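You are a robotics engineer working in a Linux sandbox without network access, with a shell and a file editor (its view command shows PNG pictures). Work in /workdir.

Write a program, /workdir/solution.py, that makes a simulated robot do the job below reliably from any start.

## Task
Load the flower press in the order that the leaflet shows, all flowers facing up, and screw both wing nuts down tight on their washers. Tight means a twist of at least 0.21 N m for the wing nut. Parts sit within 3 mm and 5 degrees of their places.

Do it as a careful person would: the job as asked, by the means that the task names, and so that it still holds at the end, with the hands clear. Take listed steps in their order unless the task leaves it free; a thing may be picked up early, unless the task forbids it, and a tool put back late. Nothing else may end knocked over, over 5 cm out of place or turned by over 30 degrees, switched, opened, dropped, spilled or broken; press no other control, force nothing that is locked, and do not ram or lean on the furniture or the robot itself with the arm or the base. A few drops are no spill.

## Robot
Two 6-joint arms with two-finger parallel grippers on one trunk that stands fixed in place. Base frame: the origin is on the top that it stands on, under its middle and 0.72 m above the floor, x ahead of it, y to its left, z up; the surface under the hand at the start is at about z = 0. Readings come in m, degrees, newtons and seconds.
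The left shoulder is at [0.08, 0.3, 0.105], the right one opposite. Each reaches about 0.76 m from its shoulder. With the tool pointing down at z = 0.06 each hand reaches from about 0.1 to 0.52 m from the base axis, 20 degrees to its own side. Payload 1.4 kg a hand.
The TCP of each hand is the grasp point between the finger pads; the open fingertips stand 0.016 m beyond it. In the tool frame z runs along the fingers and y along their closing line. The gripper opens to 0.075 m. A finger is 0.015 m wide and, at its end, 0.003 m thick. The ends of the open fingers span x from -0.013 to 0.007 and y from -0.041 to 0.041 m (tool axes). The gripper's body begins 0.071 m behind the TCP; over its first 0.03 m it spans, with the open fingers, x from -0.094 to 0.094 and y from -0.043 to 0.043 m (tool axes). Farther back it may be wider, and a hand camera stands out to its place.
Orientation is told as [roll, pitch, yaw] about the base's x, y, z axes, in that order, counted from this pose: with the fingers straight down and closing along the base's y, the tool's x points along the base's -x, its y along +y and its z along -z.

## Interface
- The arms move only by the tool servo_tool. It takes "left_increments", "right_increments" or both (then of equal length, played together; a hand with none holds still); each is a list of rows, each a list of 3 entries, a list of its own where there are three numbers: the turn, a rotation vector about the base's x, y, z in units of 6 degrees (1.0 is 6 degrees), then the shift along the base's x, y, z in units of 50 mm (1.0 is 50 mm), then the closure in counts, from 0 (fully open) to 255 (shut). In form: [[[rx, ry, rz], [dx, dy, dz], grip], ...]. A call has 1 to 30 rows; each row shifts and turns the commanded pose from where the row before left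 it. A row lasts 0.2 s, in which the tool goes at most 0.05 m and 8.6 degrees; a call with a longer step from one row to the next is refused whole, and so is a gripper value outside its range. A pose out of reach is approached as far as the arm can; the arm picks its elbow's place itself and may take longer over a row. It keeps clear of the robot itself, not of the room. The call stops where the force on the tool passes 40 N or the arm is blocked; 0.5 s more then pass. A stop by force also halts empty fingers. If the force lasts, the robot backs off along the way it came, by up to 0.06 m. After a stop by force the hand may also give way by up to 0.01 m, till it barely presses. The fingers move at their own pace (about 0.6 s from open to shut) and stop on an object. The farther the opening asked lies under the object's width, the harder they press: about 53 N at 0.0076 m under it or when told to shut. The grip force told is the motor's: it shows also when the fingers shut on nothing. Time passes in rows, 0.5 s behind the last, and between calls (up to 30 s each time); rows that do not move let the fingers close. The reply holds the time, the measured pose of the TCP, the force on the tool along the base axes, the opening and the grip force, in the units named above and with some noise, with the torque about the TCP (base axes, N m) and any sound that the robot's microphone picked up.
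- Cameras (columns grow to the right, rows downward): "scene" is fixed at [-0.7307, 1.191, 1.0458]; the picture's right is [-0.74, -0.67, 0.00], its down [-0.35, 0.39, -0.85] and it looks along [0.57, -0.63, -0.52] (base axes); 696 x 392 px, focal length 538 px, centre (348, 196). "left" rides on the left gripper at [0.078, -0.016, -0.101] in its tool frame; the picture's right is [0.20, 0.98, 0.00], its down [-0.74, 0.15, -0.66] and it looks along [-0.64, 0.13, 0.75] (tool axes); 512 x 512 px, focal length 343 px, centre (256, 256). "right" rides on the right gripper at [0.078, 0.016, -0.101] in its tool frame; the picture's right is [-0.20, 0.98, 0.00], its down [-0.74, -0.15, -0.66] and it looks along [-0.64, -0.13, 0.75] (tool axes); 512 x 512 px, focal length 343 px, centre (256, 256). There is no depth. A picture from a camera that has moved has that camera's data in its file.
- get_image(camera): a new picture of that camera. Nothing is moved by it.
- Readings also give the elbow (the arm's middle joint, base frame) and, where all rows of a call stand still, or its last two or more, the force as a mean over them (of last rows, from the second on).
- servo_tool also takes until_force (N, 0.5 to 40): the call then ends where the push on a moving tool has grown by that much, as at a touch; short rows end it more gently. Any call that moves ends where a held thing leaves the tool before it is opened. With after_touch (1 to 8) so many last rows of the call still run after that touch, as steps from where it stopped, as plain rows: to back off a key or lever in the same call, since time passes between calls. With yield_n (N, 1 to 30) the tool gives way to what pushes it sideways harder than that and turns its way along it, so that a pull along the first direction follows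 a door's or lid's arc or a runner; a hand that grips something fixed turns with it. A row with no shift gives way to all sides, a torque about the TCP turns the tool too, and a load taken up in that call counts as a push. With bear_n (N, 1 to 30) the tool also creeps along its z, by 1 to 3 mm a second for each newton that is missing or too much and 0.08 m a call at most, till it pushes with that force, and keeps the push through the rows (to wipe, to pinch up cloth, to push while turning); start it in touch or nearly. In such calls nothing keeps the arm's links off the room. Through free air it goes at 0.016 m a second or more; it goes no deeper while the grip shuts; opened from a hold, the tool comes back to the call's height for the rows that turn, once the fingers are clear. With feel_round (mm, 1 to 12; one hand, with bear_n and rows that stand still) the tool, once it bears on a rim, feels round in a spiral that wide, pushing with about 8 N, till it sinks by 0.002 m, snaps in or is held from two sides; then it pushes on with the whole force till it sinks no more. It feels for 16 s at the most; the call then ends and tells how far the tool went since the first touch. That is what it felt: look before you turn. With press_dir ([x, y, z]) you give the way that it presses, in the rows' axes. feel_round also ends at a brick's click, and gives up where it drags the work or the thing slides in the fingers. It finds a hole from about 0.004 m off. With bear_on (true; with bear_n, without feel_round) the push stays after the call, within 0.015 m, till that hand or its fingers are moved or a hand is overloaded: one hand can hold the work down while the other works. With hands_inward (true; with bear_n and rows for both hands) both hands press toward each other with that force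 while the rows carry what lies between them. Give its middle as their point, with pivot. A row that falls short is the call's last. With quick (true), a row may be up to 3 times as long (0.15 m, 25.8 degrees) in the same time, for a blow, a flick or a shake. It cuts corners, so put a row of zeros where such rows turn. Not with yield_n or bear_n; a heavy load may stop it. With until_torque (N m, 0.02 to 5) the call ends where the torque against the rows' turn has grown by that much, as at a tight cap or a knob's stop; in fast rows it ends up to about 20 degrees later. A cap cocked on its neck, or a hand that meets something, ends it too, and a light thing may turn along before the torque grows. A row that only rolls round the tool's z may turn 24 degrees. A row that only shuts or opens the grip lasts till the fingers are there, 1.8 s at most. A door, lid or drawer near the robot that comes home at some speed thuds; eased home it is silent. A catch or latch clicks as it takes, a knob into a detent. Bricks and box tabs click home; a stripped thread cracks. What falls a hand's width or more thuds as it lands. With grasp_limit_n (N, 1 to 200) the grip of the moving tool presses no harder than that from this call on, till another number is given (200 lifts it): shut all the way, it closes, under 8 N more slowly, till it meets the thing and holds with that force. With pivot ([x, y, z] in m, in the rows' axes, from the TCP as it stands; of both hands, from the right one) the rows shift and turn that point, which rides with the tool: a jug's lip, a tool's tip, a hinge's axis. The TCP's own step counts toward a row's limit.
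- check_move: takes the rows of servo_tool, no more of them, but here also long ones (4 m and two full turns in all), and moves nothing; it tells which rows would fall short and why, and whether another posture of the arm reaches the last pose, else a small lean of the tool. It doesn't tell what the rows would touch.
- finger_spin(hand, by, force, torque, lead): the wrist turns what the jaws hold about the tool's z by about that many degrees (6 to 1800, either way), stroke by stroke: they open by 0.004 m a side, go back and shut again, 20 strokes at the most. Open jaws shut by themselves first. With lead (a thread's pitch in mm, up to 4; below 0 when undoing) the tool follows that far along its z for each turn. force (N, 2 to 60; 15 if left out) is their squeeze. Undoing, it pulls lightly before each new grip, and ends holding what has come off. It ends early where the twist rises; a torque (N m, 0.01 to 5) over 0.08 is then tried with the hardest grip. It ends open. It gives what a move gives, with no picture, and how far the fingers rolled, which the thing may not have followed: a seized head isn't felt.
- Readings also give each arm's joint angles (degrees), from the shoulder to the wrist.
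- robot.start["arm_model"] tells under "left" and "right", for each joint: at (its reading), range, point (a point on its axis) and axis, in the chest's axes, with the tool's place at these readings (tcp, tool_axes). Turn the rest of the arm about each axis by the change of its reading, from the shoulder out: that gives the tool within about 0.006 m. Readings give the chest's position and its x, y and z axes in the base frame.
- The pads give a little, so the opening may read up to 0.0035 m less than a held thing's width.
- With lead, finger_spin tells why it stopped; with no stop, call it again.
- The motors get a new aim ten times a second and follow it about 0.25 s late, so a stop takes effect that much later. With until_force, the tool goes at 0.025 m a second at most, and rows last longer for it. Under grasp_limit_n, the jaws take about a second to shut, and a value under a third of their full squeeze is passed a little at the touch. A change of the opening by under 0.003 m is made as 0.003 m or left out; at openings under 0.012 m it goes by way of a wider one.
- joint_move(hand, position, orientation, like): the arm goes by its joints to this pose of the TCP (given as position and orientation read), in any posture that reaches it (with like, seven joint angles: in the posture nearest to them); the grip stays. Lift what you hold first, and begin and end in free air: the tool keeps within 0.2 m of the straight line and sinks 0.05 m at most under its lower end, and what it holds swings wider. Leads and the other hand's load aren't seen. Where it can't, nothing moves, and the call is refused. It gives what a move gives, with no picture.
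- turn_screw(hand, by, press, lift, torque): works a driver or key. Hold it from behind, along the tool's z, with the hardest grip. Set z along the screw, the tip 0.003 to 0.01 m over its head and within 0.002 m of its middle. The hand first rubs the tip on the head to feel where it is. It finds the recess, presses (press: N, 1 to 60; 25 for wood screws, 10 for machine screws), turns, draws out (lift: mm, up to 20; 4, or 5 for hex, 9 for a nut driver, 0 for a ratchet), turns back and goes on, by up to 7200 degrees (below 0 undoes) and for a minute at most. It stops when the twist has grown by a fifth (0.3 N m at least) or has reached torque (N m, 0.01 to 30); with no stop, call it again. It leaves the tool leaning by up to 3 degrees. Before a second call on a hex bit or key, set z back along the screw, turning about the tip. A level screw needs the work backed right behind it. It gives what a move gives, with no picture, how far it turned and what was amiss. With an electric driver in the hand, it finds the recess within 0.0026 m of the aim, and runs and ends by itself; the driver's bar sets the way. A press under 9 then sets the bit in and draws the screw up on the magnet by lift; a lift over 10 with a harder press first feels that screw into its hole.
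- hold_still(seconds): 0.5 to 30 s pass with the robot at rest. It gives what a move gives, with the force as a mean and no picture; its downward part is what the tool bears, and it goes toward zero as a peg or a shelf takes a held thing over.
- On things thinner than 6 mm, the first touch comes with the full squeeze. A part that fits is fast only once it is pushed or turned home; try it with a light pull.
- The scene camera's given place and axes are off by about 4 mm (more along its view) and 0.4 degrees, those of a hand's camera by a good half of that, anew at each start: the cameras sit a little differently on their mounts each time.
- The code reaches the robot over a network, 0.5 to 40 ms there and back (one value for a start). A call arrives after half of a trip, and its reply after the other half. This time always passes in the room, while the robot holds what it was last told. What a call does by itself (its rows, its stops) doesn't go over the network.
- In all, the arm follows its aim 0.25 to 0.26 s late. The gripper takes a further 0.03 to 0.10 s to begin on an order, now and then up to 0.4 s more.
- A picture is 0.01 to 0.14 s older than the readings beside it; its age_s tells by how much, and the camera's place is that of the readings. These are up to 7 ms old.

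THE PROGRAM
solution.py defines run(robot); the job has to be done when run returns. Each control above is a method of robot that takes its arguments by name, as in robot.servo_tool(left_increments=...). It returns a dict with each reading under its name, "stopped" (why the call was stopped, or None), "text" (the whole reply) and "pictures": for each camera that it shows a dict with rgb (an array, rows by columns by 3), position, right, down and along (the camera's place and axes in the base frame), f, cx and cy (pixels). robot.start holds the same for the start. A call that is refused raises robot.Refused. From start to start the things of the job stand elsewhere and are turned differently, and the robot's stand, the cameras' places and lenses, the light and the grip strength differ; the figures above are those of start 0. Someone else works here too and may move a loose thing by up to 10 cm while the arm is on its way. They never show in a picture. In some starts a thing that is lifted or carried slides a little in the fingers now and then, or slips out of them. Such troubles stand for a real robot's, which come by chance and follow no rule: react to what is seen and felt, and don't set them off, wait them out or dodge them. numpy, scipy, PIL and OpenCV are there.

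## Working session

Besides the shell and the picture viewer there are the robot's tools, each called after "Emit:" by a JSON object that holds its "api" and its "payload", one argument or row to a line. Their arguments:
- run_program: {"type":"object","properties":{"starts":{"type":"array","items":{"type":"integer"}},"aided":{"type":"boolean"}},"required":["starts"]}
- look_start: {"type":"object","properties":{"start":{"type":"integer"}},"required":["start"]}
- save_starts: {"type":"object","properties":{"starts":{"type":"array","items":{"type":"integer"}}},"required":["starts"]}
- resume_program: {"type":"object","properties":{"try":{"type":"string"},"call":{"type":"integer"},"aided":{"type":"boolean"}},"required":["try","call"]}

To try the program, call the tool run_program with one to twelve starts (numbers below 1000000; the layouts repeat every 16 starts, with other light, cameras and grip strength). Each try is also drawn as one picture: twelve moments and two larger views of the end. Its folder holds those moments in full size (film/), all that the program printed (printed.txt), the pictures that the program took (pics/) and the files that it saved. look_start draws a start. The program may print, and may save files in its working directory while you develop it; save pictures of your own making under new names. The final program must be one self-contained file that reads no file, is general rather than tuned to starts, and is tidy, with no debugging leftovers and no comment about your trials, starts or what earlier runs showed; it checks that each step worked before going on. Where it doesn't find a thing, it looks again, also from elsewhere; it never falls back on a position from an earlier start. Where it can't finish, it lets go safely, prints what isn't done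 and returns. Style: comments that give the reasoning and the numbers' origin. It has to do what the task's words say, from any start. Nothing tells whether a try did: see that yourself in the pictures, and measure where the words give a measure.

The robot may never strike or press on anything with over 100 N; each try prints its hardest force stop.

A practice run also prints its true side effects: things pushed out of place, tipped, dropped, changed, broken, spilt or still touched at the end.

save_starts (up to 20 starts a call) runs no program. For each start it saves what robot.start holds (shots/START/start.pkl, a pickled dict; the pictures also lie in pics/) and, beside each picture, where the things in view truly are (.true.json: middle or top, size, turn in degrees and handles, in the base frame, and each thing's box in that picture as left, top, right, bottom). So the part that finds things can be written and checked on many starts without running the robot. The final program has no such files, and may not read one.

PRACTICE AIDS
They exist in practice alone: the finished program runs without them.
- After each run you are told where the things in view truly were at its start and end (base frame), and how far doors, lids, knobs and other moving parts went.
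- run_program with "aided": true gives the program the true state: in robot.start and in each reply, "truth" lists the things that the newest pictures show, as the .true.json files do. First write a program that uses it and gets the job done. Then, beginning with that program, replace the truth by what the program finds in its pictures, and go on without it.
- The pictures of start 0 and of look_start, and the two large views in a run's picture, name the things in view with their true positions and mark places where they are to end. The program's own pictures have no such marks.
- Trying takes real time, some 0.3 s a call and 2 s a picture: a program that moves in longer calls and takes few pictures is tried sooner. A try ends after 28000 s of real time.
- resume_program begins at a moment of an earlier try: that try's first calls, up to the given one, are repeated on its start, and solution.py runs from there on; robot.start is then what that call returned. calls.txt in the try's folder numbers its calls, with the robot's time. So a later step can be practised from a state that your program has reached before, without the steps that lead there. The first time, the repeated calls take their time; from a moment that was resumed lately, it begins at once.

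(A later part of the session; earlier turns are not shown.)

```bash
cd /workdir/dev; cat p3_shape.py
```

```text
# ---------------------------------------------------------------------------
# Shapes, and fitting their outlines to the edges in pictures
# ---------------------------------------------------------------------------

def ring(radius, z, x=0.0, count=24):
    angles = np.linspace(0, 2 * np.pi, count, endpoint=False)
    return np.c_[x + radius * np.cos(angles), radius * np.sin(angles), np.full(count, z)]


class Shape:
    """A thing in its own frame: convex pieces, given by their corners, and the rims of its holes,
    each running anticlockwise when seen from the side on which it shows."""

    def __init__(self, pieces, rims=(), plain=False):
        self.pieces, self.rims = list(pieces), list(rims)
        self.plain = plain           # whether its colour stays the same from the edge inward

    def hulls(self, view, pose):
        """Each piece's silhouette, as a loop of its corners."""
        loops = []
        for piece in self.pieces:
            points = carry(pose, piece)
            order = cv2.convexHull(view.project(points).astype(np.float32), returnPoints=False)
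            loops.append(points[order[:, 0]])
        return loops

    def mask(self, view, pose):
        out = np.zeros(view.rgb.shape[:2], np.uint8)
        for loop in self.hulls(view, pose):
            cv2.fillConvexPoly(out, np.clip(view.project(loop), -4000, 4000).round().astype(np.int32), 1)
        return out > 0

    def outline(self, view, pose, spacing=3.0):
        """Points on the visible outline, their pixels, and the normals there, away from the thing."""
        loops = self.hulls(view, pose)
        for rim in self.rims:
            rim = carry(pose, rim)
            if np.cross(rim[1] - rim[0], rim[2] - rim[1]) @ (view.eye - rim[0]) > 0:
                loops.append(rim)
        corners = [view.project(loop) for loop in loops]
        sides = [np.roll(loop, -1, 0) - loop for loop in corners]
        outward = [unit(side[:, ::-1] * [1, -1]) for side in sides]
        found = []
        for k, loop in enumerate(loops):
            ends = np.r_[0, np.cumsum(np.minimum(np.linalg.norm(sides[k], axis=1), 900))]
            gap = spacing if k < len(self.pieces) else spacing / 2.5
            stations = np.arange(gap / 2, ends[-1], gap)
            side = np.searchsorted(ends, stations) - 1
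            share = ((stations - ends[side]) / (ends[side + 1] - ends[side]))[:, None]
            points = loop[side] * (1 - share) + loop[(side + 1) % len(loop)] * share
            pixels = view.project(points)
            keep = np.ones(len(points), bool)
            for other in range(len(self.pieces) if k < len(self.pieces) else 0):
                if other != k:
                    keep &= (pixels @ outward[other].T - (corners[other] * outward[other]).sum(1)).max(1) > 0.5
            found.append(np.c_[points, pixels, outward[k][side]][keep])
        found = np.vstack(found)
        return found[:, :3], found[:, 3:5], found[:, 5:]


def nearest_edges(view, pixels, normals, reach, plain):
    """Along each normal, the offset to the likeliest edge within reach pixels, and its weight."""
    steps = np.arange(-reach - 3, reach + 1.6, 0.5)
    line = pixels[:, None] + steps[:, None] * normals[:, None]
    beside = normals[:, None, ::-1] * [0.8, -0.8]
    profile = sum(sample(view.rgb, line + k * beside) for k in (-1, 0, 1)) / 3
    slope = np.nan_to_num(np.linalg.norm(profile[:, 5:-1] - profile[:, 3:-3], axis=2))
    steps, before, peak, after = steps[5:-3], slope[:, :-2], slope[:, 1:-1], slope[:, 2:]
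    strength = peak / (peak + 20) * ((peak >= before) & (peak > after) & (peak > 5))
    if plain:
        deep = np.log(sample(view.smooth, pixels - (reach + 4) * normals) + 20)
        strength = strength * np.nan_to_num(
            1 / (1 + (np.linalg.norm(np.log(profile[:, 1:-7] + 20) - deep[:, None], axis=2) / 0.3) ** 2))
    row, best = np.arange(len(pixels)), (strength * np.exp(-0.5 * (steps / reach) ** 2)).argmax(1)
    before, peak, after = before[row, best], peak[row, best], after[row, best]
    offsets = steps[best] + 0.25 * (after - before) / np.maximum(2 * peak - before - after, 1e-3)
    # The pictures' gamma makes the brighter side of an edge look wider, by up to 0.4 px.
    inner, outer = (np.nan_to_num(profile[row, best + k].sum(1)) + 30 for k in (2, 8))
    return offsets - EDGE_BIAS * (inner - outer) / (inner + outer), strength[row, best]


EDGE_BIAS = 0.6


class Fit:
    """A shape's pose fitted to its outline in some pictures, starting from a guess. The guess
    counts as a measurement too: spread tells how good it is (degrees, then metres, in its own axes)."""

    def __init__(self, shape, guess, views, spread, reaches=(6, 4, 2.5, 1.5), ignore=None):
        axes = np.kron(np.eye(2), guess[:3, :3])
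        sigma = np.maximum(np.r_[np.radians(spread[:3]), spread[3:]], 1e-6)
        prior = axes @ np.diag(sigma ** -2.0) @ axes.T
        pose = guess
        for reach in reaches:
            jac, offsets, weights = np.zeros((0, 6)), np.zeros(0), np.zeros(0)
            for view in views:
                points, pixels, normals = shape.outline(view, pose)
                keep = view.shows(pixels) if ignore is None else ~ignore(points, pixels, view)
                found = nearest_edges(view, pixels[keep], normals[keep], reach, shape.plain)
                jac = np.vstack([jac, view.pixel_jacobian(points[keep], normals[keep], pose[:3, 3])])
                offsets, weights = np.r_[offsets, found[0]], np.r_[weights, found[1]]
            step = np.zeros(6)
            for scale in (2.0, 1.0, 0.7, 0.6):
                trust = weights * tukey(offsets - jac @ step, scale * reach)
                self.information = jac.T @ (jac * trust[:, None])
                step = np.linalg.solve(self.information + prior,
                                       jac.T @ (trust * offsets) + prior @ twist_between(pose, guess))
            pose = twisted(step, pose[:3, 3]) @ pose
        self.pose, self.count = pose, len(offsets)
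        # The share of the outline that lies on an edge: about 0.15 by chance, 0.5 to 0.8 when right.
        self.support = (weights * tukey(offsets - jac @ step, 1.5)).sum() / max(self.count, 1)


def best_fit(shape, guesses, views, spread, reaches, enough=1.0, **options):
    """The best of the fits from several guesses; the first one with enough support will do."""
    best = None
    for guess in guesses:
        fit = Fit(shape, guess, views, spread, reaches, **options)
        best = fit if best is None or fit.support > best.support else best
        if best.support > enough:
            break
    return best


def rounded_outline(half_width, radius, z, inset=0.0):
    arc = np.array([[np.cos(a), np.sin(a)] for a in np.radians([0, 30, 60, 90])]) * (radius - inset)
    corner = arc + [HALF_LENGTH - radius, half_width - radius]
    return np.array([[sx * x, sy * y, z] for sx in (-1, 1) for sy in (-1, 1) for x, y in corner])


# The flat parts: origin in the middle of the top face, x along them. A pad's or a blotter's top
# face stands out from its darker sides. The lid's does not, so its whole silhouette is used.
SHEET = Shape([np.array([[x, y, 0] for x in (-HALF_LENGTH, HALF_LENGTH) for y in (-0.027, 0.027)])],
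              [ring(HOLE_RADIUS, 0, x) for x in (-HOLE_SPAN, HOLE_SPAN)], plain=True)
BOARD = Shape([np.vstack([rounded_outline(0.028, 4 * MM, z * MM, inset * MM)
                          for z, inset in ((0, 0.8), (-0.8, 0), (-9.2, 0), (-10, 0.8))])],
              [ring(HOLE_RADIUS, -0.8 * MM, x) for x in (-HOLE_SPAN, HOLE_SPAN)])


# A finger in cross sections, in mm in the tool's frame: z, its back edge's x, its front edge's x,
# its inner face (from the half opening) and its outer face. Measured with the other hand's camera.
FINGER = np.array([[16, -4.9, 4.3, 0, 2.3], [14.5, -6.9, 6.3, 0, 2.4], [5, -15.3, 6.3, 0, 4.1],
                   [-20, -37, 6.3, 0.5, 12], [-35, -53, 6.3, 1.5, 21], [-43, -66, 6.3, 2, 27],
                   [-50, -95, 6.3, 2, 27], [-62, -95, 6.3, 2, 27]]) * MM
TIP = FINGER[0, 0]


def finger_shape(opening, cuts=None):
    """Both fingers, each as a stack of convex slices between the given cross sections."""
    cuts = cuts or [(k, k + 1) for k in range(len(FINGER) - 1)]
    return Shape([np.array([[x, side * (opening / 2 + y), z] for z, *section in FINGER[first:last + 1]
                            for x in section[:2] for y in section[2:]])
                  for side in (-1, 1) for first, last in cuts])


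def hand_points(*openings):
    """Points all over the fingers, at each of these openings, and on the gripper's body and camera."""
    depths = np.r_[FINGER[:, 0], np.arange(0.012, -0.06, -0.004)]
    sections = np.array([np.interp(-depths, -FINGER[:, 0], FINGER[:, k]) for k in range(5)]).T
    fingers = [[x, side * (opening / 2 + y), z] for z, back, front, *faces in sections
               for x in np.linspace(back, front, 2 + int((front - back) / 0.008))
               for y in faces for side in (-1, 1) for opening in openings]
    body = [[x, y, z] for z, front in ((-0.071, 0.094), (-0.104, 0.110))
            for x in np.linspace(-0.094, front, 20) for y in np.linspace(-0.043, 0.043, 9)]
    return np.array(fingers + body)


def block(x, y, half_x, half_y, top):
    return np.array([[x + sx * half_x, y + sy * half_y, top] for sx in (-1, 1) for sy in (-1, 1)])


class Relief:
    """A map of the heights of some convex things, each widened by 3 mm, for planning where the hand fits."""
    CELL, SIZE = 2 * MM, 700

    def __init__(self, things):
        self.heights = np.zeros((self.SIZE, self.SIZE), np.float32)
        for points in sorted(things, key=lambda points: points[:, 2].max()):
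            cv2.fillConvexPoly(self.heights, cv2.convexHull(self.cells(points)), float(points[:, 2].max()))
        self.widened = cv2.dilate(self.heights, np.ones((3, 3), np.uint8))

    def cells(self, points):
        return np.clip(np.round(points[..., :2] / self.CELL) + self.SIZE // 2, 0, self.SIZE - 1).astype(np.int32)

    def under(self, points):
        cells = self.cells(points)
        return self.heights[cells[..., 1], cells[..., 0]]

    def clearance(self, points):
        cells = self.cells(points)
        return (points[:, 2] - self.widened[cells[:, 1], cells[:, 0]]).min()


# The wing nut: origin in the middle of its seating face, z along its bore, x along its wings.
WING = np.array([[5, 1.8], [8.4, 1.7], [14.5, 6.7], [16.2, 11.7], [15.3, 15.6], [12.1, 16.7], [9, 15],
                 [5.5, 9.2]]) * MM
WING_TIP = WING[3]
NUT = Shape([np.vstack([ring(6.9 * MM, 0), ring(5.7 * MM, 8.3 * MM)])]
            + [np.array([[side * x, y, z] for x, z in WING for y in (-1.3 * MM, 1.3 * MM)]) for side in (-1, 1)])
WASHER_THICKNESS = 1.6 * MM
WASHER = Shape([ring(9.05 * MM, 0, count=32)], [ring(3.45 * MM, 0)], plain=False)   # its top face
BOLT_TOP, BASE_TOP = 0.059, 0.018


def bolts_shape(foot, sides=(-1, 1)):
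    """The bolts from the height foot up, in the press's frame (x along it, z = 0 on the table)."""
    cuts = ((2.9 * MM, foot), (2.9 * MM, BOLT_TOP - 1.5 * MM), (2.0 * MM, BOLT_TOP))
    return Shape([np.vstack([ring(*cut, side * HOLE_SPAN) for cut in cuts]) for side in sides],
                 [ring(2.05 * MM, BOLT_TOP, side * HOLE_SPAN) for side in sides])
```

```bash
cd /workdir/dev; cat p4_arm.py
```

```text
# ---------------------------------------------------------------------------
# The arms
# ---------------------------------------------------------------------------

class Trouble(Exception):
    """A step has failed in a way that its own retries could not put right."""


class Lost(Trouble):
    """A part is not where it was believed to be, in the hand or on the table."""


MAX_OPENING = 0.075
JOINT_MARGIN = 3.0               # degrees
CARRY_HEIGHT = 0.095             # of the TCP: a held part then clears the bolts by 20 mm
BODY_ROW = 385                   # from this row on, a hand's camera sees the gripper's body
TURNING = [0, 1, 3, 4, 5, 6]     # the third of the seven listed joints is a dummy
# How far each joint usually stays behind its aim through friction, in degrees.
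STICTION = np.radians([0.12, 0.3, 0.3, 0.3, 0.25, 0.6])
MOST_LEAD = np.radians([0.7, 0.7, 0.8, 1.0, 1.0, 1.4])
# The left hand camera in its tool's frame, as the pictures tell it; the right one is its mirror image.
LEFT_CAMERA = frame(np.array([[0.2028, -0.7385, -0.6430], [0.9792, 0.1530, 0.1332], [0.0, -0.6566, 0.7542]]),
                    [0.0782, -0.0162, -0.1010])

# What stands between the motors' readings and the true pose: usual value and spread of each figure.
OFFSET, PLAY, SAG, MOUNT, FOOT = (slice(6 * k, 6 * k + 6) for k in range(5))
FAULT_MEAN = np.r_[np.zeros(6),                                        # the joints' zeros
                   np.radians([-0.12, -0.04, 0, -0.04, -0.05, -0.08]),  # slack in the gears
                   np.radians([0, 1.6, 0, 5.5, 6.5, 0]),                # sag, per metre of lever
                   np.zeros(6),                                        # the camera on its mount
                   np.radians([0, -0.9, 0]), 0, 0, 0]                  # the arm's foot against the mat
FAULT_SPREAD = np.r_[np.radians([2.0, 2.0, 2.5, 3.0, 3.0, 4.0]), np.radians([0.04] * 6),
                     np.radians([0.01, 1.5, 2.0, 2.0, 2.0, 2.0]), np.radians([0.25] * 3), [0.05 * MM] * 3,
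                     np.radians([0.5, 0.5, 2.0]), 0.025, 0.025, 0.006]
UNEXPLAINED = np.r_[np.radians([0.12] * 3), [0.4 * MM] * 3]   # what these figures leave over


class Kinematics:
    """One arm's joints as the robot describes them, in the base frame."""

    def __init__(self, model, chest):
        self.rest = np.radians(np.array(model["at"])[TURNING])
        self.limits = np.radians(np.array(model["range"])[TURNING])
        self.points = carry(chest, np.array(model["point"])[TURNING])
        self.axes = unit(np.array(model["axis"])[TURNING] @ chest[:3, :3].T)
        self.tool = chest @ frame(Rotation.from_matrix(np.array(model["tool_axes"]).T).as_matrix(), model["tcp"])

    @staticmethod
    def chain(points, axes, angles):
        """Turns each joint by its angle. Returns the last link's motion and the moved joints."""
        motion, new_points, new_axes = np.eye(4), [], []
        for point, axis, angle in zip(points, axes, angles):
            new_points.append(motion[:3, :3] @ point + motion[:3, 3])
            new_axes.append(motion[:3, :3] @ axis)
            rot = rotation(axis * angle)
            motion = motion @ frame(rot, point - rot @ point)
        return motion, np.array(new_points), np.array(new_axes)

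    def forward(self, joints):
        motion, points, axes = self.chain(self.points, self.axes, joints - self.rest)
        return motion @ self.tool, points, axes

    @staticmethod
    def jacobian(points, axes, pivot):
        return np.c_[axes, np.cross(axes, pivot - points)].T

    def solve(self, goal, seed):
        """The joint angles for a pose, in the posture of seed, and whether they reach it."""
        joints = seed.copy()
        scale = np.r_[[0.2] * 3, 1, 1, 1]
        for _ in range(60):
            tool, points, axes = self.forward(joints)
            miss = twist_between(tool, goal) * scale
            if np.linalg.norm(miss) < 0.05 * MM:
                break
            jac = self.jacobian(points, axes, tool[:3, 3]) * scale[:, None]
            step = np.linalg.solve(jac.T @ jac + 1e-5 * np.eye(6), jac.T @ miss)
            joints += step / max(1.0, np.abs(step).max() / 0.35)
        joints[5] = wrap(joints[5], 2 * np.pi)
        return joints, np.linalg.norm(miss) < MM

    def slack(self, joints):
        """Degrees to the nearest joint limit."""
        return np.degrees(np.minimum(joints - self.limits[:, 0], self.limits[:, 1] - joints).min())


class Arm:
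    """One arm, driven in true poses in the mat's frame. Every picture of the grid is a measurement
    of where the hand really is; from these it keeps learning how the readings err."""

    def __init__(self, robot, hand, mat):
        self.robot, self.hand = robot, hand
        self.side = 1 if hand == "left" else -1
        self.to_mat = inverse(mat)
        start = robot.start
        self.kin = Kinematics(start["arm_model"][hand],
                              frame(np.array(start["chest axes"]).T, start["chest position"]))
        mirror = np.diag([1.0, self.side, 1.0, 1.0])
        self.mount = mirror @ LEFT_CAMERA @ np.diag([self.side, 1.0, 1.0, 1.0])
        self.faults = FAULT_MEAN.copy()
        self.fixes = []              # the measurements so far
        self.last_fix = None         # (told pose, what the model left unexplained there)
        self.seen_mount = self.mount # the mount as the fingertips in the pictures show it
        self.tip_views = []
        self.leads = np.array([-STICTION, STICTION])   # aim less reading, going down and going up
        self.grip = 0
        self.load = None             # the part in the hand
        self.play = np.zeros(6)      # on which side of its slack each joint lies, -1 to 1
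        self.told = None
        self.take(start)
        self.aim = self.told         # the commanded pose

    # -- readings ------------------------------------------------------------

    def take(self, reply):
        self.reply = reply
        told = frame(Rotation.from_euler("xyz", reply[self.hand + "_orientation"], degrees=True).as_matrix()
                     @ FINGERS_DOWN, reply[self.hand + "_position"])
        joints = np.radians(np.array(reply[self.hand + "_joint angles"])[TURNING])
        if self.told is not None:
            moved = joints - self.joints
            if np.abs(moved).max() < np.radians(3):   # the pose is told more finely than the angles
                moved = np.linalg.solve(self.jacobian(), twist_between(self.told, told))
            self.play = np.clip(self.play + moved / np.radians(0.15), -1, 1)
        self.told, self.joints = told, joints
        self.opening = reply[self.hand + "_gripper_width"]
        self.squeeze = reply[self.hand + "_finger_force"]
        self.force = self.to_mat[:3, :3] @ reply[self.hand + "_force"]
        self.torque = self.to_mat[:3, :3] @ reply[self.hand + "_wrist_torque"]
        return reply

    def jacobian(self):
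        return self.kin.jacobian(*self.kin.forward(self.joints)[1:], self.told[:3, 3])

    # -- from readings to true poses -----------------------------------------

    def posture(self, joints, play):
        """The joints' places and axes, and the levers on which the arm's weight acts at them."""
        tool, points, axes = self.kin.forward(joints)
        hand = (points[5] + tool[:3, 3]) / 2
        weights_at = np.array([hand, 0.3 * points[2] + 0.35 * (points[3] + hand), (points[3] + hand) / 2,
                               hand, hand, hand])
        return points, axes, (np.cross(weights_at - points, -EZ) * axes).sum(1), play

    def distortion(self, posture):
        """The motion that takes a told pose to the true one, and the true joints."""
        points, axes, levers, play = posture
        errors = self.faults[OFFSET] + self.faults[PLAY] * play + self.faults[SAG] * levers
        motion, points, axes = self.kin.chain(points, axes, errors)
        foot = self.to_mat @ twisted(self.faults[FOOT], self.kin.points[0])
        return foot @ motion, carry(foot, points), axes @ foot[:3, :3].T

    @property
    def camera(self):
        """The camera's true pose in the tool's frame."""
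        return twisted(self.faults[MOUNT], TIP * EZ) @ self.seen_mount

    def refit(self):
        """Gauss-Newton on all measurements, the newer ones counting more."""
        for _ in range(4 if len(self.fixes) < 4 else 1):
            normal = np.diag(FAULT_SPREAD ** -2.0)
            slope = normal @ (FAULT_MEAN - self.faults)
            for age, (told, posture, seen, information) in enumerate(reversed(self.fixes[-60:])):
                motion, points, axes = self.distortion(posture)
                camera = motion @ told @ self.camera
                joints = self.kin.jacobian(points, axes, camera[:3, 3])
                foot = twist_moved(camera[:3, 3] - points[0]) @ np.kron(np.eye(2), self.to_mat[:3, :3])
                tool = motion @ told
                mount = twist_moved(camera[:3, 3] - carry(tool, TIP * EZ)) @ np.kron(np.eye(2), tool[:3, :3])
                jac = np.hstack([joints, joints * posture[3], joints * posture[2], mount, foot])
                miss = twist_between(camera, seen)
                weight = information / (1 + age / 15)
                if len(self.fixes) > 4:
                    weight = weight / (1 + miss @ information @ miss / 40)
                normal += jac.T @ weight @ jac
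                slope += jac.T @ weight @ miss
            self.faults = self.faults + np.linalg.solve(normal, slope)

    def find_fingertips(self, picture):
        """The camera sits up to 5 mm off its told place. The open fingertips in its pictures show
        where; several pictures are used, since a dark background can hide a dark finger."""
        view = View(picture)
        view.pose = self.mount
        self.tip_views.append(view)
        guesses = [shift(x, 0, z) for x in (-2.5 * MM, 2.5 * MM) for z in (-2.5 * MM, 2.5 * MM)]
        fit = best_fit(finger_shape(self.opening, [(0, 2)]), guesses, self.tip_views,
                       [0, 0, 0.3] + [4 * MM] * 3, (8, 5, 3, 2, 1.5, 1.5),
                       ignore=lambda points, *_: points[:, 2] < points[:, 2].max() - 8 * MM)
        self.seen_mount = inverse(fit.pose) @ self.mount

    def correction(self, told):
        """Close to where the last picture was taken, what the model left over there still applies."""
        if self.last_fix is None:
            return np.eye(4)
        there, leftover, pivot = self.last_fix
        away = twist_between(there, told)
        share = np.exp(-np.sum(away[3:] ** 2) / 0.08 ** 2 - np.sum(away[:3] ** 2) / np.radians(50) ** 2)
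        return twisted(leftover * share, pivot)

    @property
    def pose(self):
        """The tool's true pose now."""
        return self.correction(self.told) @ self.distortion(self.posture(self.joints, self.play))[0] @ self.told

    def told_for(self, goal, seed=None):
        """The reading at which the tool truly is at goal, its joint angles, and if it is in reach."""
        told = self.told @ inverse(self.pose) @ goal
        joints = seed = self.joints if seed is None else seed
        for _ in range(3):
            joints, reached = self.kin.solve(told, joints)
            play = np.clip(self.play + (joints - seed) / np.radians(0.15), -1, 1)
            told = inverse(self.correction(told) @ self.distortion(self.posture(joints, play))[0]) @ goal
        return told, joints, reached

    def room(self, goal):
        """Degrees to the nearest joint limit at goal; negative if it is out of reach."""
        _, joints, reached = self.told_for(goal)
        return self.kin.slack(joints) if reached else -90.0

    def look(self):
        """A new picture, with its true pose if enough of the grid shows in it."""
        picture = self.robot.get_image(camera=self.hand)["pictures"][self.hand]
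        if len(self.tip_views) < 5 and self.opening > MAX_OPENING - MM:
            self.find_fingertips(picture)
        view = View(picture)
        told = view.told @ inverse(self.mount)
        posture = self.posture(self.joints, self.play)
        view.pose = self.correction(told) @ self.distortion(posture)[0] @ told @ self.camera
        grid = GridLines(view)
        found = grid.fit(view.pose) if len(self.fixes) > 2 else None
        if found is None and len(self.fixes) < 8:
            rough = grid.search(view.pose)
            if rough is not None:
                rough, lead = right_square(view, rough)
                found = grid.fit(rough) if lead > 100 else None
        if found is not None:
            seen, information = found
            self.surprise = twist_between(view.pose, seen)
            self.fixes.append((told, posture, seen,
                               np.linalg.inv(np.linalg.inv(information) + np.diag(UNEXPLAINED ** 2))))
            self.refit()
            expected = self.distortion(posture)[0] @ told @ self.camera
            # Where little of the grid shows, the model has its say in the directions that it leaves open.
            prior = np.diag((2 * UNEXPLAINED) ** -2.0)
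            leftover = np.linalg.solve(information + prior, information @ twist_between(expected, seen))
            self.last_fix = (told, leftover, expected[:3, 3])
            view.pose, view.fixed = twisted(leftover, expected[:3, 3]) @ expected, True
        view.tool = view.pose @ inverse(self.camera)
        view.clear &= ~grown(finger_shape(self.opening).mask(view, view.tool), 3)
        view.clear[BODY_ROW:] = False
        return view

    # -- motion --------------------------------------------------------------

    def row(self, before, aim):
        step = twist_between(before, aim)
        return [(np.degrees(step[:3]) / 6).tolist(), (step[3:] / 0.05).tolist(), self.grip]

    def play_rows(self, aims, **options):
        rows = [self.row(*pair) for pair in zip([self.aim] + aims, aims)]
        reply = self.take(self.robot.servo_tool(**{self.hand + "_increments": rows}, **options))
        short = "out of reach" in reply["text"]
        self.aim = self.told if reply["stopped"] or short else aims[-1]
        if short:
            raise Trouble(f"the {self.hand} arm cannot follow its path")
        return reply["stopped"]

    def holds(self, width):
        """The pads give by up to 3.5 mm, and a part that is gripped a little askew reads wider."""
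        return self.squeeze > 1.0 and -3.5 * MM < self.opening - width < 2.5 * MM

    def send(self, aims, **options):
        """Plays a list of aims (told poses) as rows. Returns why it stopped early, or None."""
        for first in range(0, len(aims), 30):
            stopped = self.play_rows(aims[first:first + 30], **options)
            if self.load and (stopped or not self.holds(self.load.width)):
                self.play_rows([self.aim] * 4)   # empty fingers go on closing
                if not self.holds(self.load.width):
                    part, self.load = self.load, None
                    part.pose = self.pose @ part.in_hand
                    raise Lost(f"the {part.name} has slipped out of the {self.hand} hand")
            if stopped:
                return stopped
        return None

    def line_to(self, aim, joints, pace):
        """Aims along a straight line, easing in and out, with the wrist turning the way its range allows."""
        start, by_joints = self.aim, np.degrees((joints - self.joints)[[0, 5]] @ self.kin.axes[[0, 5], 2])
        yaw = by_joints + wrap(tool_yaw(aim) - tool_yaw(start) - by_joints)
        lean = rotation_vector((turn(EZ, yaw) @ start)[:3, :3].T @ aim[:3, :3])
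        way = aim[:3, 3] - start[:3, 3]
        span = max(np.linalg.norm(way) / min(pace * 0.2, 0.045), (abs(yaw) + np.degrees(np.linalg.norm(lean))) / 8)
        count = int(np.ceil(span - 1e-6))
        shares = np.r_[0.5, np.ones(count - 1), 0.5] if count > 1 else np.ones(1)
        return [shift(way * share) @ turn(EZ, yaw * share, start[:3, 3]) @ start @ frame(rotation(lean * share))
                for share in np.cumsum(shares) / shares.sum()]

    def move(self, goal, pace=0.2, rest=1, learn=0.3, **options):
        """Straight to a true pose at pace m/s. Each joint is aimed past its goal by what it has lately
        stayed behind, which brings the hand within a millimetre or two."""
        told, joints, reached = self.told_for(goal)
        if not reached or self.kin.slack(joints) < 0:
            raise Trouble(f"the {self.hand} hand does not reach {np.round(goal[:3, 3], 3)}")
        jac = self.kin.jacobian(*self.kin.forward(joints)[1:], told[:3, 3])
        wanted = joints - self.joints
        if np.abs(wanted).max() < np.radians(3):
            wanted = np.linalg.solve(jac, twist_between(self.told, told))
        moving, way, index = np.abs(wanted) > 0.2 * STICTION, (wanted > 0).astype(int), np.arange(6)
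        lead = np.where(moving, self.leads[way, index], self.leads.mean(0))
        aim = twisted(jac @ lead, told[:3, 3]) @ told
        stopped = self.send(self.line_to(aim, joints, pace) + [aim] * rest, **options)
        if stopped and not options:
            raise Trouble(f"the {self.hand} arm was stopped: {stopped}")
        if rest and not stopped:
            short = np.linalg.solve(jac, twist_between(self.told, told))
            self.leads[way, index] += learn * moving * np.clip(short, -2 * STICTION, 2 * STICTION)
            self.leads = np.clip(self.leads, -MOST_LEAD, MOST_LEAD)
        return stopped

    def settle(self, goal, points=TIP * EZ, level=0.5 * MM, height=0.8 * MM, tries=12):
        """Friction scatters every move by about 0.7 mm, so try again until the given points of the
        tool are within level of their goal sideways and within height of it vertically."""
        for attempt in range(tries + 1):
            off = np.atleast_2d(carry(self.pose, points) - carry(goal, points))
            miss = max(np.linalg.norm(off[:, :2], axis=1).max() / level, np.abs(off[:, 2]).max() / height)
            if miss < 1 + 0.05 * attempt or attempt == tries:
                return miss
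            self.move(goal, 0.05, learn=0.4)

    def follow(self, goals, **options):
        """Through a chain of true poses, one to a row, with the leads of move."""
        aims, before = [], self.joints
        for goal in goals:
            told, joints, _ = self.told_for(goal, before)
            going_up = np.clip(0.5 + (joints - before) / STICTION, 0, 1)
            lead = self.leads[0] + going_up * (self.leads[1] - self.leads[0])
            jac = self.kin.jacobian(*self.kin.forward(joints)[1:], told[:3, 3])
            aims.append(twisted(jac @ lead, told[:3, 3]) @ told)
            before = joints
        return self.send(aims, **options)

    @staticmethod
    def over(pose):
        """The pose at carrying height over a pose, with the hand about upright."""
        pitch = np.degrees(np.arctan2(pose[2, 0], -pose[2, 2]))
        return tool_pose([*pose[:2, 3], max(CARRY_HEIGHT, pose[2, 3])], tool_yaw(pose), np.clip(pitch, 0, 20))

    def way_up(self, pose):
        """The poses by which the hand leaves a pose: straight up first if it has to right itself."""
        over = self.over(pose)
        leaning = np.linalg.norm(twist_between(pose, over)[:3]) > np.radians(8)
        return [shift(0, 0, 0.02) @ pose] * bool(leaning) + [over]

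    def rise(self):
        if np.linalg.norm(twist_between(self.pose, self.over(self.pose)) * [0.1, 0.1, 0.1, 1, 1, 1]) > 8 * MM:
            for pose in self.way_up(self.pose):
                self.move(pose, 0.1, rest=0)

    def travel(self, goal):
        """Up, across and down to goal."""
        if np.linalg.norm(twist_between(self.pose, goal) * [0.05, 0.05, 0.05, 1, 1, 0]) > 12 * MM:
            self.rise()
            if goal[2, 3] < CARRY_HEIGHT - 5 * MM:
                self.move(self.over(goal), rest=0)
        self.move(goal, 0.1 if goal[2, 3] < CARRY_HEIGHT - 5 * MM else 0.2)

    def reaches(self, goal):
        """Whether the arm gets down to goal clear of its joints' ends and of the robot's own body."""
        way = self.way_up(goal)[::-1] + [goal]
        if min(self.room(pose) for pose in way) < JOINT_MARGIN:
            return False
        aims = [self.aim] + [self.told_for(pose)[0] for pose in [self.over(self.pose)] + way]
        rows = [self.row(*pair) for pair in zip(aims, aims[1:])]
        return "fall short" not in self.robot.check_move(**{self.hand + "_increments": rows})["text"]

    def aim_opening(self, opening):
        """Sets the opening that the fingers go to during the next rows."""
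        self.grip = int(round(np.clip(255 * (1 - opening / MAX_OPENING), 0, 255)))

    def set_opening(self, opening, **options):
        self.aim_opening(opening)
        self.send([self.aim], **options)
```

```bash
cd /workdir/dev; cat p5_parts.py p6_job.py
```

```text
# ---------------------------------------------------------------------------
# The parts
# ---------------------------------------------------------------------------

HARDEST = 200          # as a grip limit, this lifts the limit


class Part:
    """A loose part. pose is where it was last seen; in_hand is its pose in the tool's frame."""
    # How far off a pose may be when it is looked at again (degrees, metres), for the fits.
    spread = (2, 3, 3, 4 * MM, 4 * MM, 3 * MM)
    reaches = (10, 6, 4, 2.5, 1.5)

    def __init__(self, name, shape, width, squeeze, holes):
        self.name, self.shape = name, shape
        self.width, self.squeeze = width, squeeze   # between the fingers, and their force in N
        self.holes = np.array(holes, float)         # where the bolts enter it
        self.pose = self.in_hand = None

    def corners(self, pose=None):
        return carry(self.pose if pose is None else pose, np.vstack(self.shape.pieces))

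    def refit(self, views, guess=None):
        """The best fit within a centimetre or so of a guess."""
        guess = self.pose if guess is None else guess
        guesses = [shift(x * MM, y * MM, 0) @ guess for x in (0, -6, 6) for y in (0, -6, 6)]
        return best_fit(self.shape, guesses, views, self.spread, self.reaches, 0.55)


class Strip(Part):
    """A pad, a blotter or the lid. It is held by its long edges, so nothing touches the flowers."""

    def __init__(self, name):
        # The gentlest grips that keep them from turning in the fingers; far too little to buckle a sheet.
        shape, width, self.thickness, squeeze = {"pad": (SHEET, 0.054, 0.004, 8), "lid": (BOARD, 0.056, 0.010, 25)
                                                 }.get(name, (SHEET, 0.054, 0.002, 5))
        super().__init__(name, shape, width, squeeze, [[x, 0, -self.thickness] for x in (-HOLE_SPAN, HOLE_SPAN)])


class Washer(Part):
    spread = (1, 1, 0, 3 * MM, 3 * MM, 0.2 * MM)   # it lies flat, at a height that is known
    reaches = (6, 4, 2.5, 1.5)
    thickness = WASHER_THICKNESS

    def __init__(self):
        super().__init__("washer", WASHER, 0.018, HARDEST, [[0, 0, -WASHER_THICKNESS]])


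class Nut(Part):
    """It is held by the tips of its wings."""
    spread = (4, 4, 6, 3 * MM, 3 * MM, 3 * MM)
    reaches = (6, 4, 4, 2.5, 1.5)

    def __init__(self):
        super().__init__("wing nut", NUT, 2 * WING_TIP[0], HARDEST, [[0, 0, 0]])

    @property
    def tilt(self):
        return angle_between(self.pose[:3, 2], EZ)


# ---------------------------------------------------------------------------
# The job
# ---------------------------------------------------------------------------

HOVER = 0.020          # the last look before a grip is taken from this far above it
FINGER_ROOM = 0.012    # the open fingers stand this much wider than the part


def lowest_fingertip(tool, width):
    return carry(tool, np.vstack(finger_shape(width, [(0, 2)]).pieces))[:, 2].min()


class Job:
    def __init__(self, robot):
        mat = find_mat(View(robot.start["pictures"]["scene"]))
        self.arms = [Arm(robot, hand, mat) for hand in ("left", "right")]
        self.main, self.helper = self.arms
        self.active = None
        self.press = turn(EZ, -90)
        self.top = BASE_TOP
        self.parts, self.pedestals = [], []

    def park(self, arm):
        arm.rise()
        arm.move(arm.to_mat @ turn(EZ, arm.side * 45, arm.kin.points[0]) @ arm.kin.tool, rest=0)

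    def use(self, arm):
        if arm is not self.active:
            self.park(self.arms[arm is self.arms[0]])
            self.active = arm
        return arm

    def relief(self, without=None):
        """What stands on the table, as far as it is known."""
        things = [block(0, 0, *MAT_HALF, MAT_TOP), block(MAT_HALF[0] + 0.3, 0, 0.3, 0.7, 1.0)]
        things += [block(x, y, 0.003, 0.023, RAIL_TOP) for x in (-0.055, 0.055) for y in RAIL_ROWS]
        things += [carry(self.press, points) for points in (
            block(0, 0, 0.106, 0.034, BASE_TOP), block(0, 0, HALF_LENGTH, 0.028, self.top),
            block(-HOLE_SPAN, 0, 0.004, 0.004, BOLT_TOP), block(HOLE_SPAN, 0, 0.004, 0.004, BOLT_TOP))]
        things += [part.corners() for part in self.parts if part is not without and part.pose is not None]
        return Relief(things + self.pedestals)

    def track(self, arm, view=None):
        """Measures afresh how the part lies in the hand. Returns its true pose."""
        part, view = arm.load, view or arm.look()
        guess = view.tool @ part.in_hand
        fit = Fit(part.shape, guess, [view], [0.3] * 3 + [0.2 * MM] * 3, (2.5, 1.5))
        # What slips mostly turns about the line between the fingertips.
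        pivot, line = carry(view.tool, (TIP - 4 * MM) * EZ), view.tool[:3, 1]
        guesses = [shift(0, 0, z * MM) @ turn(line, tilt, pivot) @ guess @ shift(x * MM, 0, 0)
                   for tilt in (0, -4, 4, -9, 9, -15, 15) for x, z in ((0, 0), (0, -3), (-5, 0), (5, 0))]
        loose = best_fit(part.shape, guesses, [view], [3, 4, 3] + [3 * MM] * 3, (8, 6, 4, 2.5, 1.5), 0.52)
        debug('track', sp(loose.pose), 'slip', sp(inverse(guess) @ loose.pose), round(loose.support, 2), round(fit.support, 2), view.fixed)
        if loose.support > fit.support + 0.05:
            fit = loose
        if fit.support < 0.33:
            raise Trouble(f"the {part.name} does not show in the {arm.hand} hand")
        part.in_hand = inverse(view.tool) @ fit.pose
        return fit.pose

    def pick(self, arm, part, grasp):
        """Grips a part and lifts it. grasp gives the tool's pose for a pose of the part."""
        arm.aim_opening(part.width + FINGER_ROOM)
        for _ in range(3):
            goal = grasp(part.pose)
            arm.travel(shift(0, 0, HOVER) @ goal)
            fit = part.refit([arm.look()])
            debug('hover', part.name, sp(fit.pose), round(fit.support, 2))
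            if fit.support < 0.4:
                raise Lost(f"the {part.name} is no longer where it was")
            part.pose = fit.pose
            if np.linalg.norm(grasp(part.pose)[:3, 3] - goal[:3, 3]) < 6 * MM:
                break
        goal = grasp(part.pose)
        arm.move(goal, 0.05)
        arm.settle(goal, level=1.2 * MM, height=0.7 * MM, tries=4)
        arm.set_opening(0, grasp_limit_n=part.squeeze)
        debug('closed', sp(inverse(goal) @ arm.pose), arm.opening, arm.squeeze)
        if not arm.holds(part.width):
            raise Lost(f"the {arm.hand} hand has missed the {part.name}")
        # While it still rests on something, its height is known, and so its place in the hand shows best.
        view = arm.look()
        fit = Fit(part.shape, part.pose, [view], [0.5, 0.5, part.spread[2], 2 * MM, 2 * MM, 0.3 * MM], part.reaches)
        debug('gripped', sp(inverse(part.pose) @ fit.pose), round(fit.support, 2), sp(inverse(view.tool) @ fit.pose))
        arm.load, part.in_hand = part, inverse(view.tool) @ fit.pose
        arm.rise()

    def release(self, arm):
        part, arm.load = arm.load, None
        arm.set_opening(part.width + FINGER_ROOM)
        arm.rise()

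    def lay(self, arm, place):
        """Sets the held part down at a pose."""
        part = arm.load
        arm.travel(shift(0, 0, 8 * MM) @ place @ inverse(part.in_hand))
        self.track(arm)
        goal = shift(0, 0, 1.0 * MM) @ place @ inverse(part.in_hand)
        arm.move(goal, 0.03)
        arm.settle(goal, level=1.5 * MM, height=1.0 * MM, tries=3)
        part.pose = place
        self.release(arm)

    def enter_bolts(self, arm, seat, depth):
        """Brings the held part, which is to end at seat, onto the bolts until their tips are depth into it."""
        part = arm.load
        holes = carry(seat, part.holes)

        def at(height):
            return shift(0, 0, BOLT_TOP + height - holes[0, 2]) @ seat @ inverse(part.in_hand)

        arm.travel(at(6 * MM))
        for _ in range(8):
            self.track(arm)
            miss = arm.settle(at(2 * MM), carry(part.in_hand, part.holes), 0.6 * MM, 1.2 * MM)
            arm.move(at(-depth), 0.02)
            now = carry(self.track(arm), part.holes)
            debug('entered', round(miss, 1), (now - holes)[:, :2].ravel() * 1e3, (now[:, 2] - BOLT_TOP) * 1e3)
            if (now[:, 2] > BOLT_TOP - depth / 2).any() and np.abs(now - holes)[:, :2].max() < 1.5 * MM:
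                arm.move(at(-depth - 1 * MM), 0.02)
                now = carry(self.track(arm), part.holes)
                debug('  more', (now - holes)[:, :2].ravel() * 1e3, (now[:, 2] - BOLT_TOP) * 1e3)
            if (now[:, 2] < BOLT_TOP - depth / 2).all() and np.abs(now - holes)[:, :2].max() < 3 * MM:
                return
            arm.move(at(6 * MM), 0.03)
        raise Trouble(f"the {part.name} does not go onto the bolts")

    def slide_down(self, arm, seat):
        """Lowers the held part along the bolts until the fingertips all but touch the stack, and lets go."""
        part = arm.load
        goal = seat @ inverse(part.in_hand)
        gap = max(self.top - lowest_fingertip(goal, part.width), 0) + 1.0 * MM
        start = arm.pose[2, 3] - goal[2, 3]
        # In one long move the hand would stray sideways by 2 mm, more than the holes' clearance.
        for height in np.linspace(start, gap, int((start - gap) / 0.012) + 2)[1:]:
            arm.move(shift(0, 0, height) @ goal, 0.05)
        part.pose = seat
        self.release(arm)

    def measure_press(self, view):
        fit = Fit(bolts_shape(self.top + MM), self.press, [view], [0, 0, 0.5, 1.5 * MM, 1.5 * MM, 0], (4, 3, 2, 1.5),
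                  ignore=lambda points, pixels, view: ~view.shows(pixels) | (points[:, 2] < self.top + 1.5 * MM))
        debug('press', sp(fit.pose), round(fit.support, 2))
        if fit.support > 0.4:
            self.press = fit.pose

    def strip_grasp(self, strip):
        depth = min(strip.thickness + 3.0 * MM, 10 * MM)
        return lambda pose: pose @ tool_pose([-0.018, 0, -depth], 0, 15) @ shift(0, 0, -TIP)

    def stack(self, strip):
        arm = self.use(self.main)
        self.pick(arm, strip, self.strip_grasp(strip))
        seat = shift(0, 0, self.top + strip.thickness) @ self.press
        self.enter_bolts(arm, seat, 4.5 * MM)
        self.slide_down(arm, seat)
        arm.travel(self.press @ tool_pose((-0.045, 0, 0.1), 0, 10))
        view = arm.look()
        fit = Fit(strip.shape, seat, [view], [0.5, 0.5, 1, MM, MM, MM], (4, 2.5, 1.5))
        debug('placed', sp(inverse(seat) @ fit.pose), round(fit.support, 2), arm.reply['time_s'])
        self.top += strip.thickness
        self.measure_press(view)

    def shift_strip(self, arm, strip, row):
        self.pick(self.use(arm), strip, self.strip_grasp(strip))
        self.lay(arm, shift(0, row, RAIL_TOP + strip.thickness))
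```

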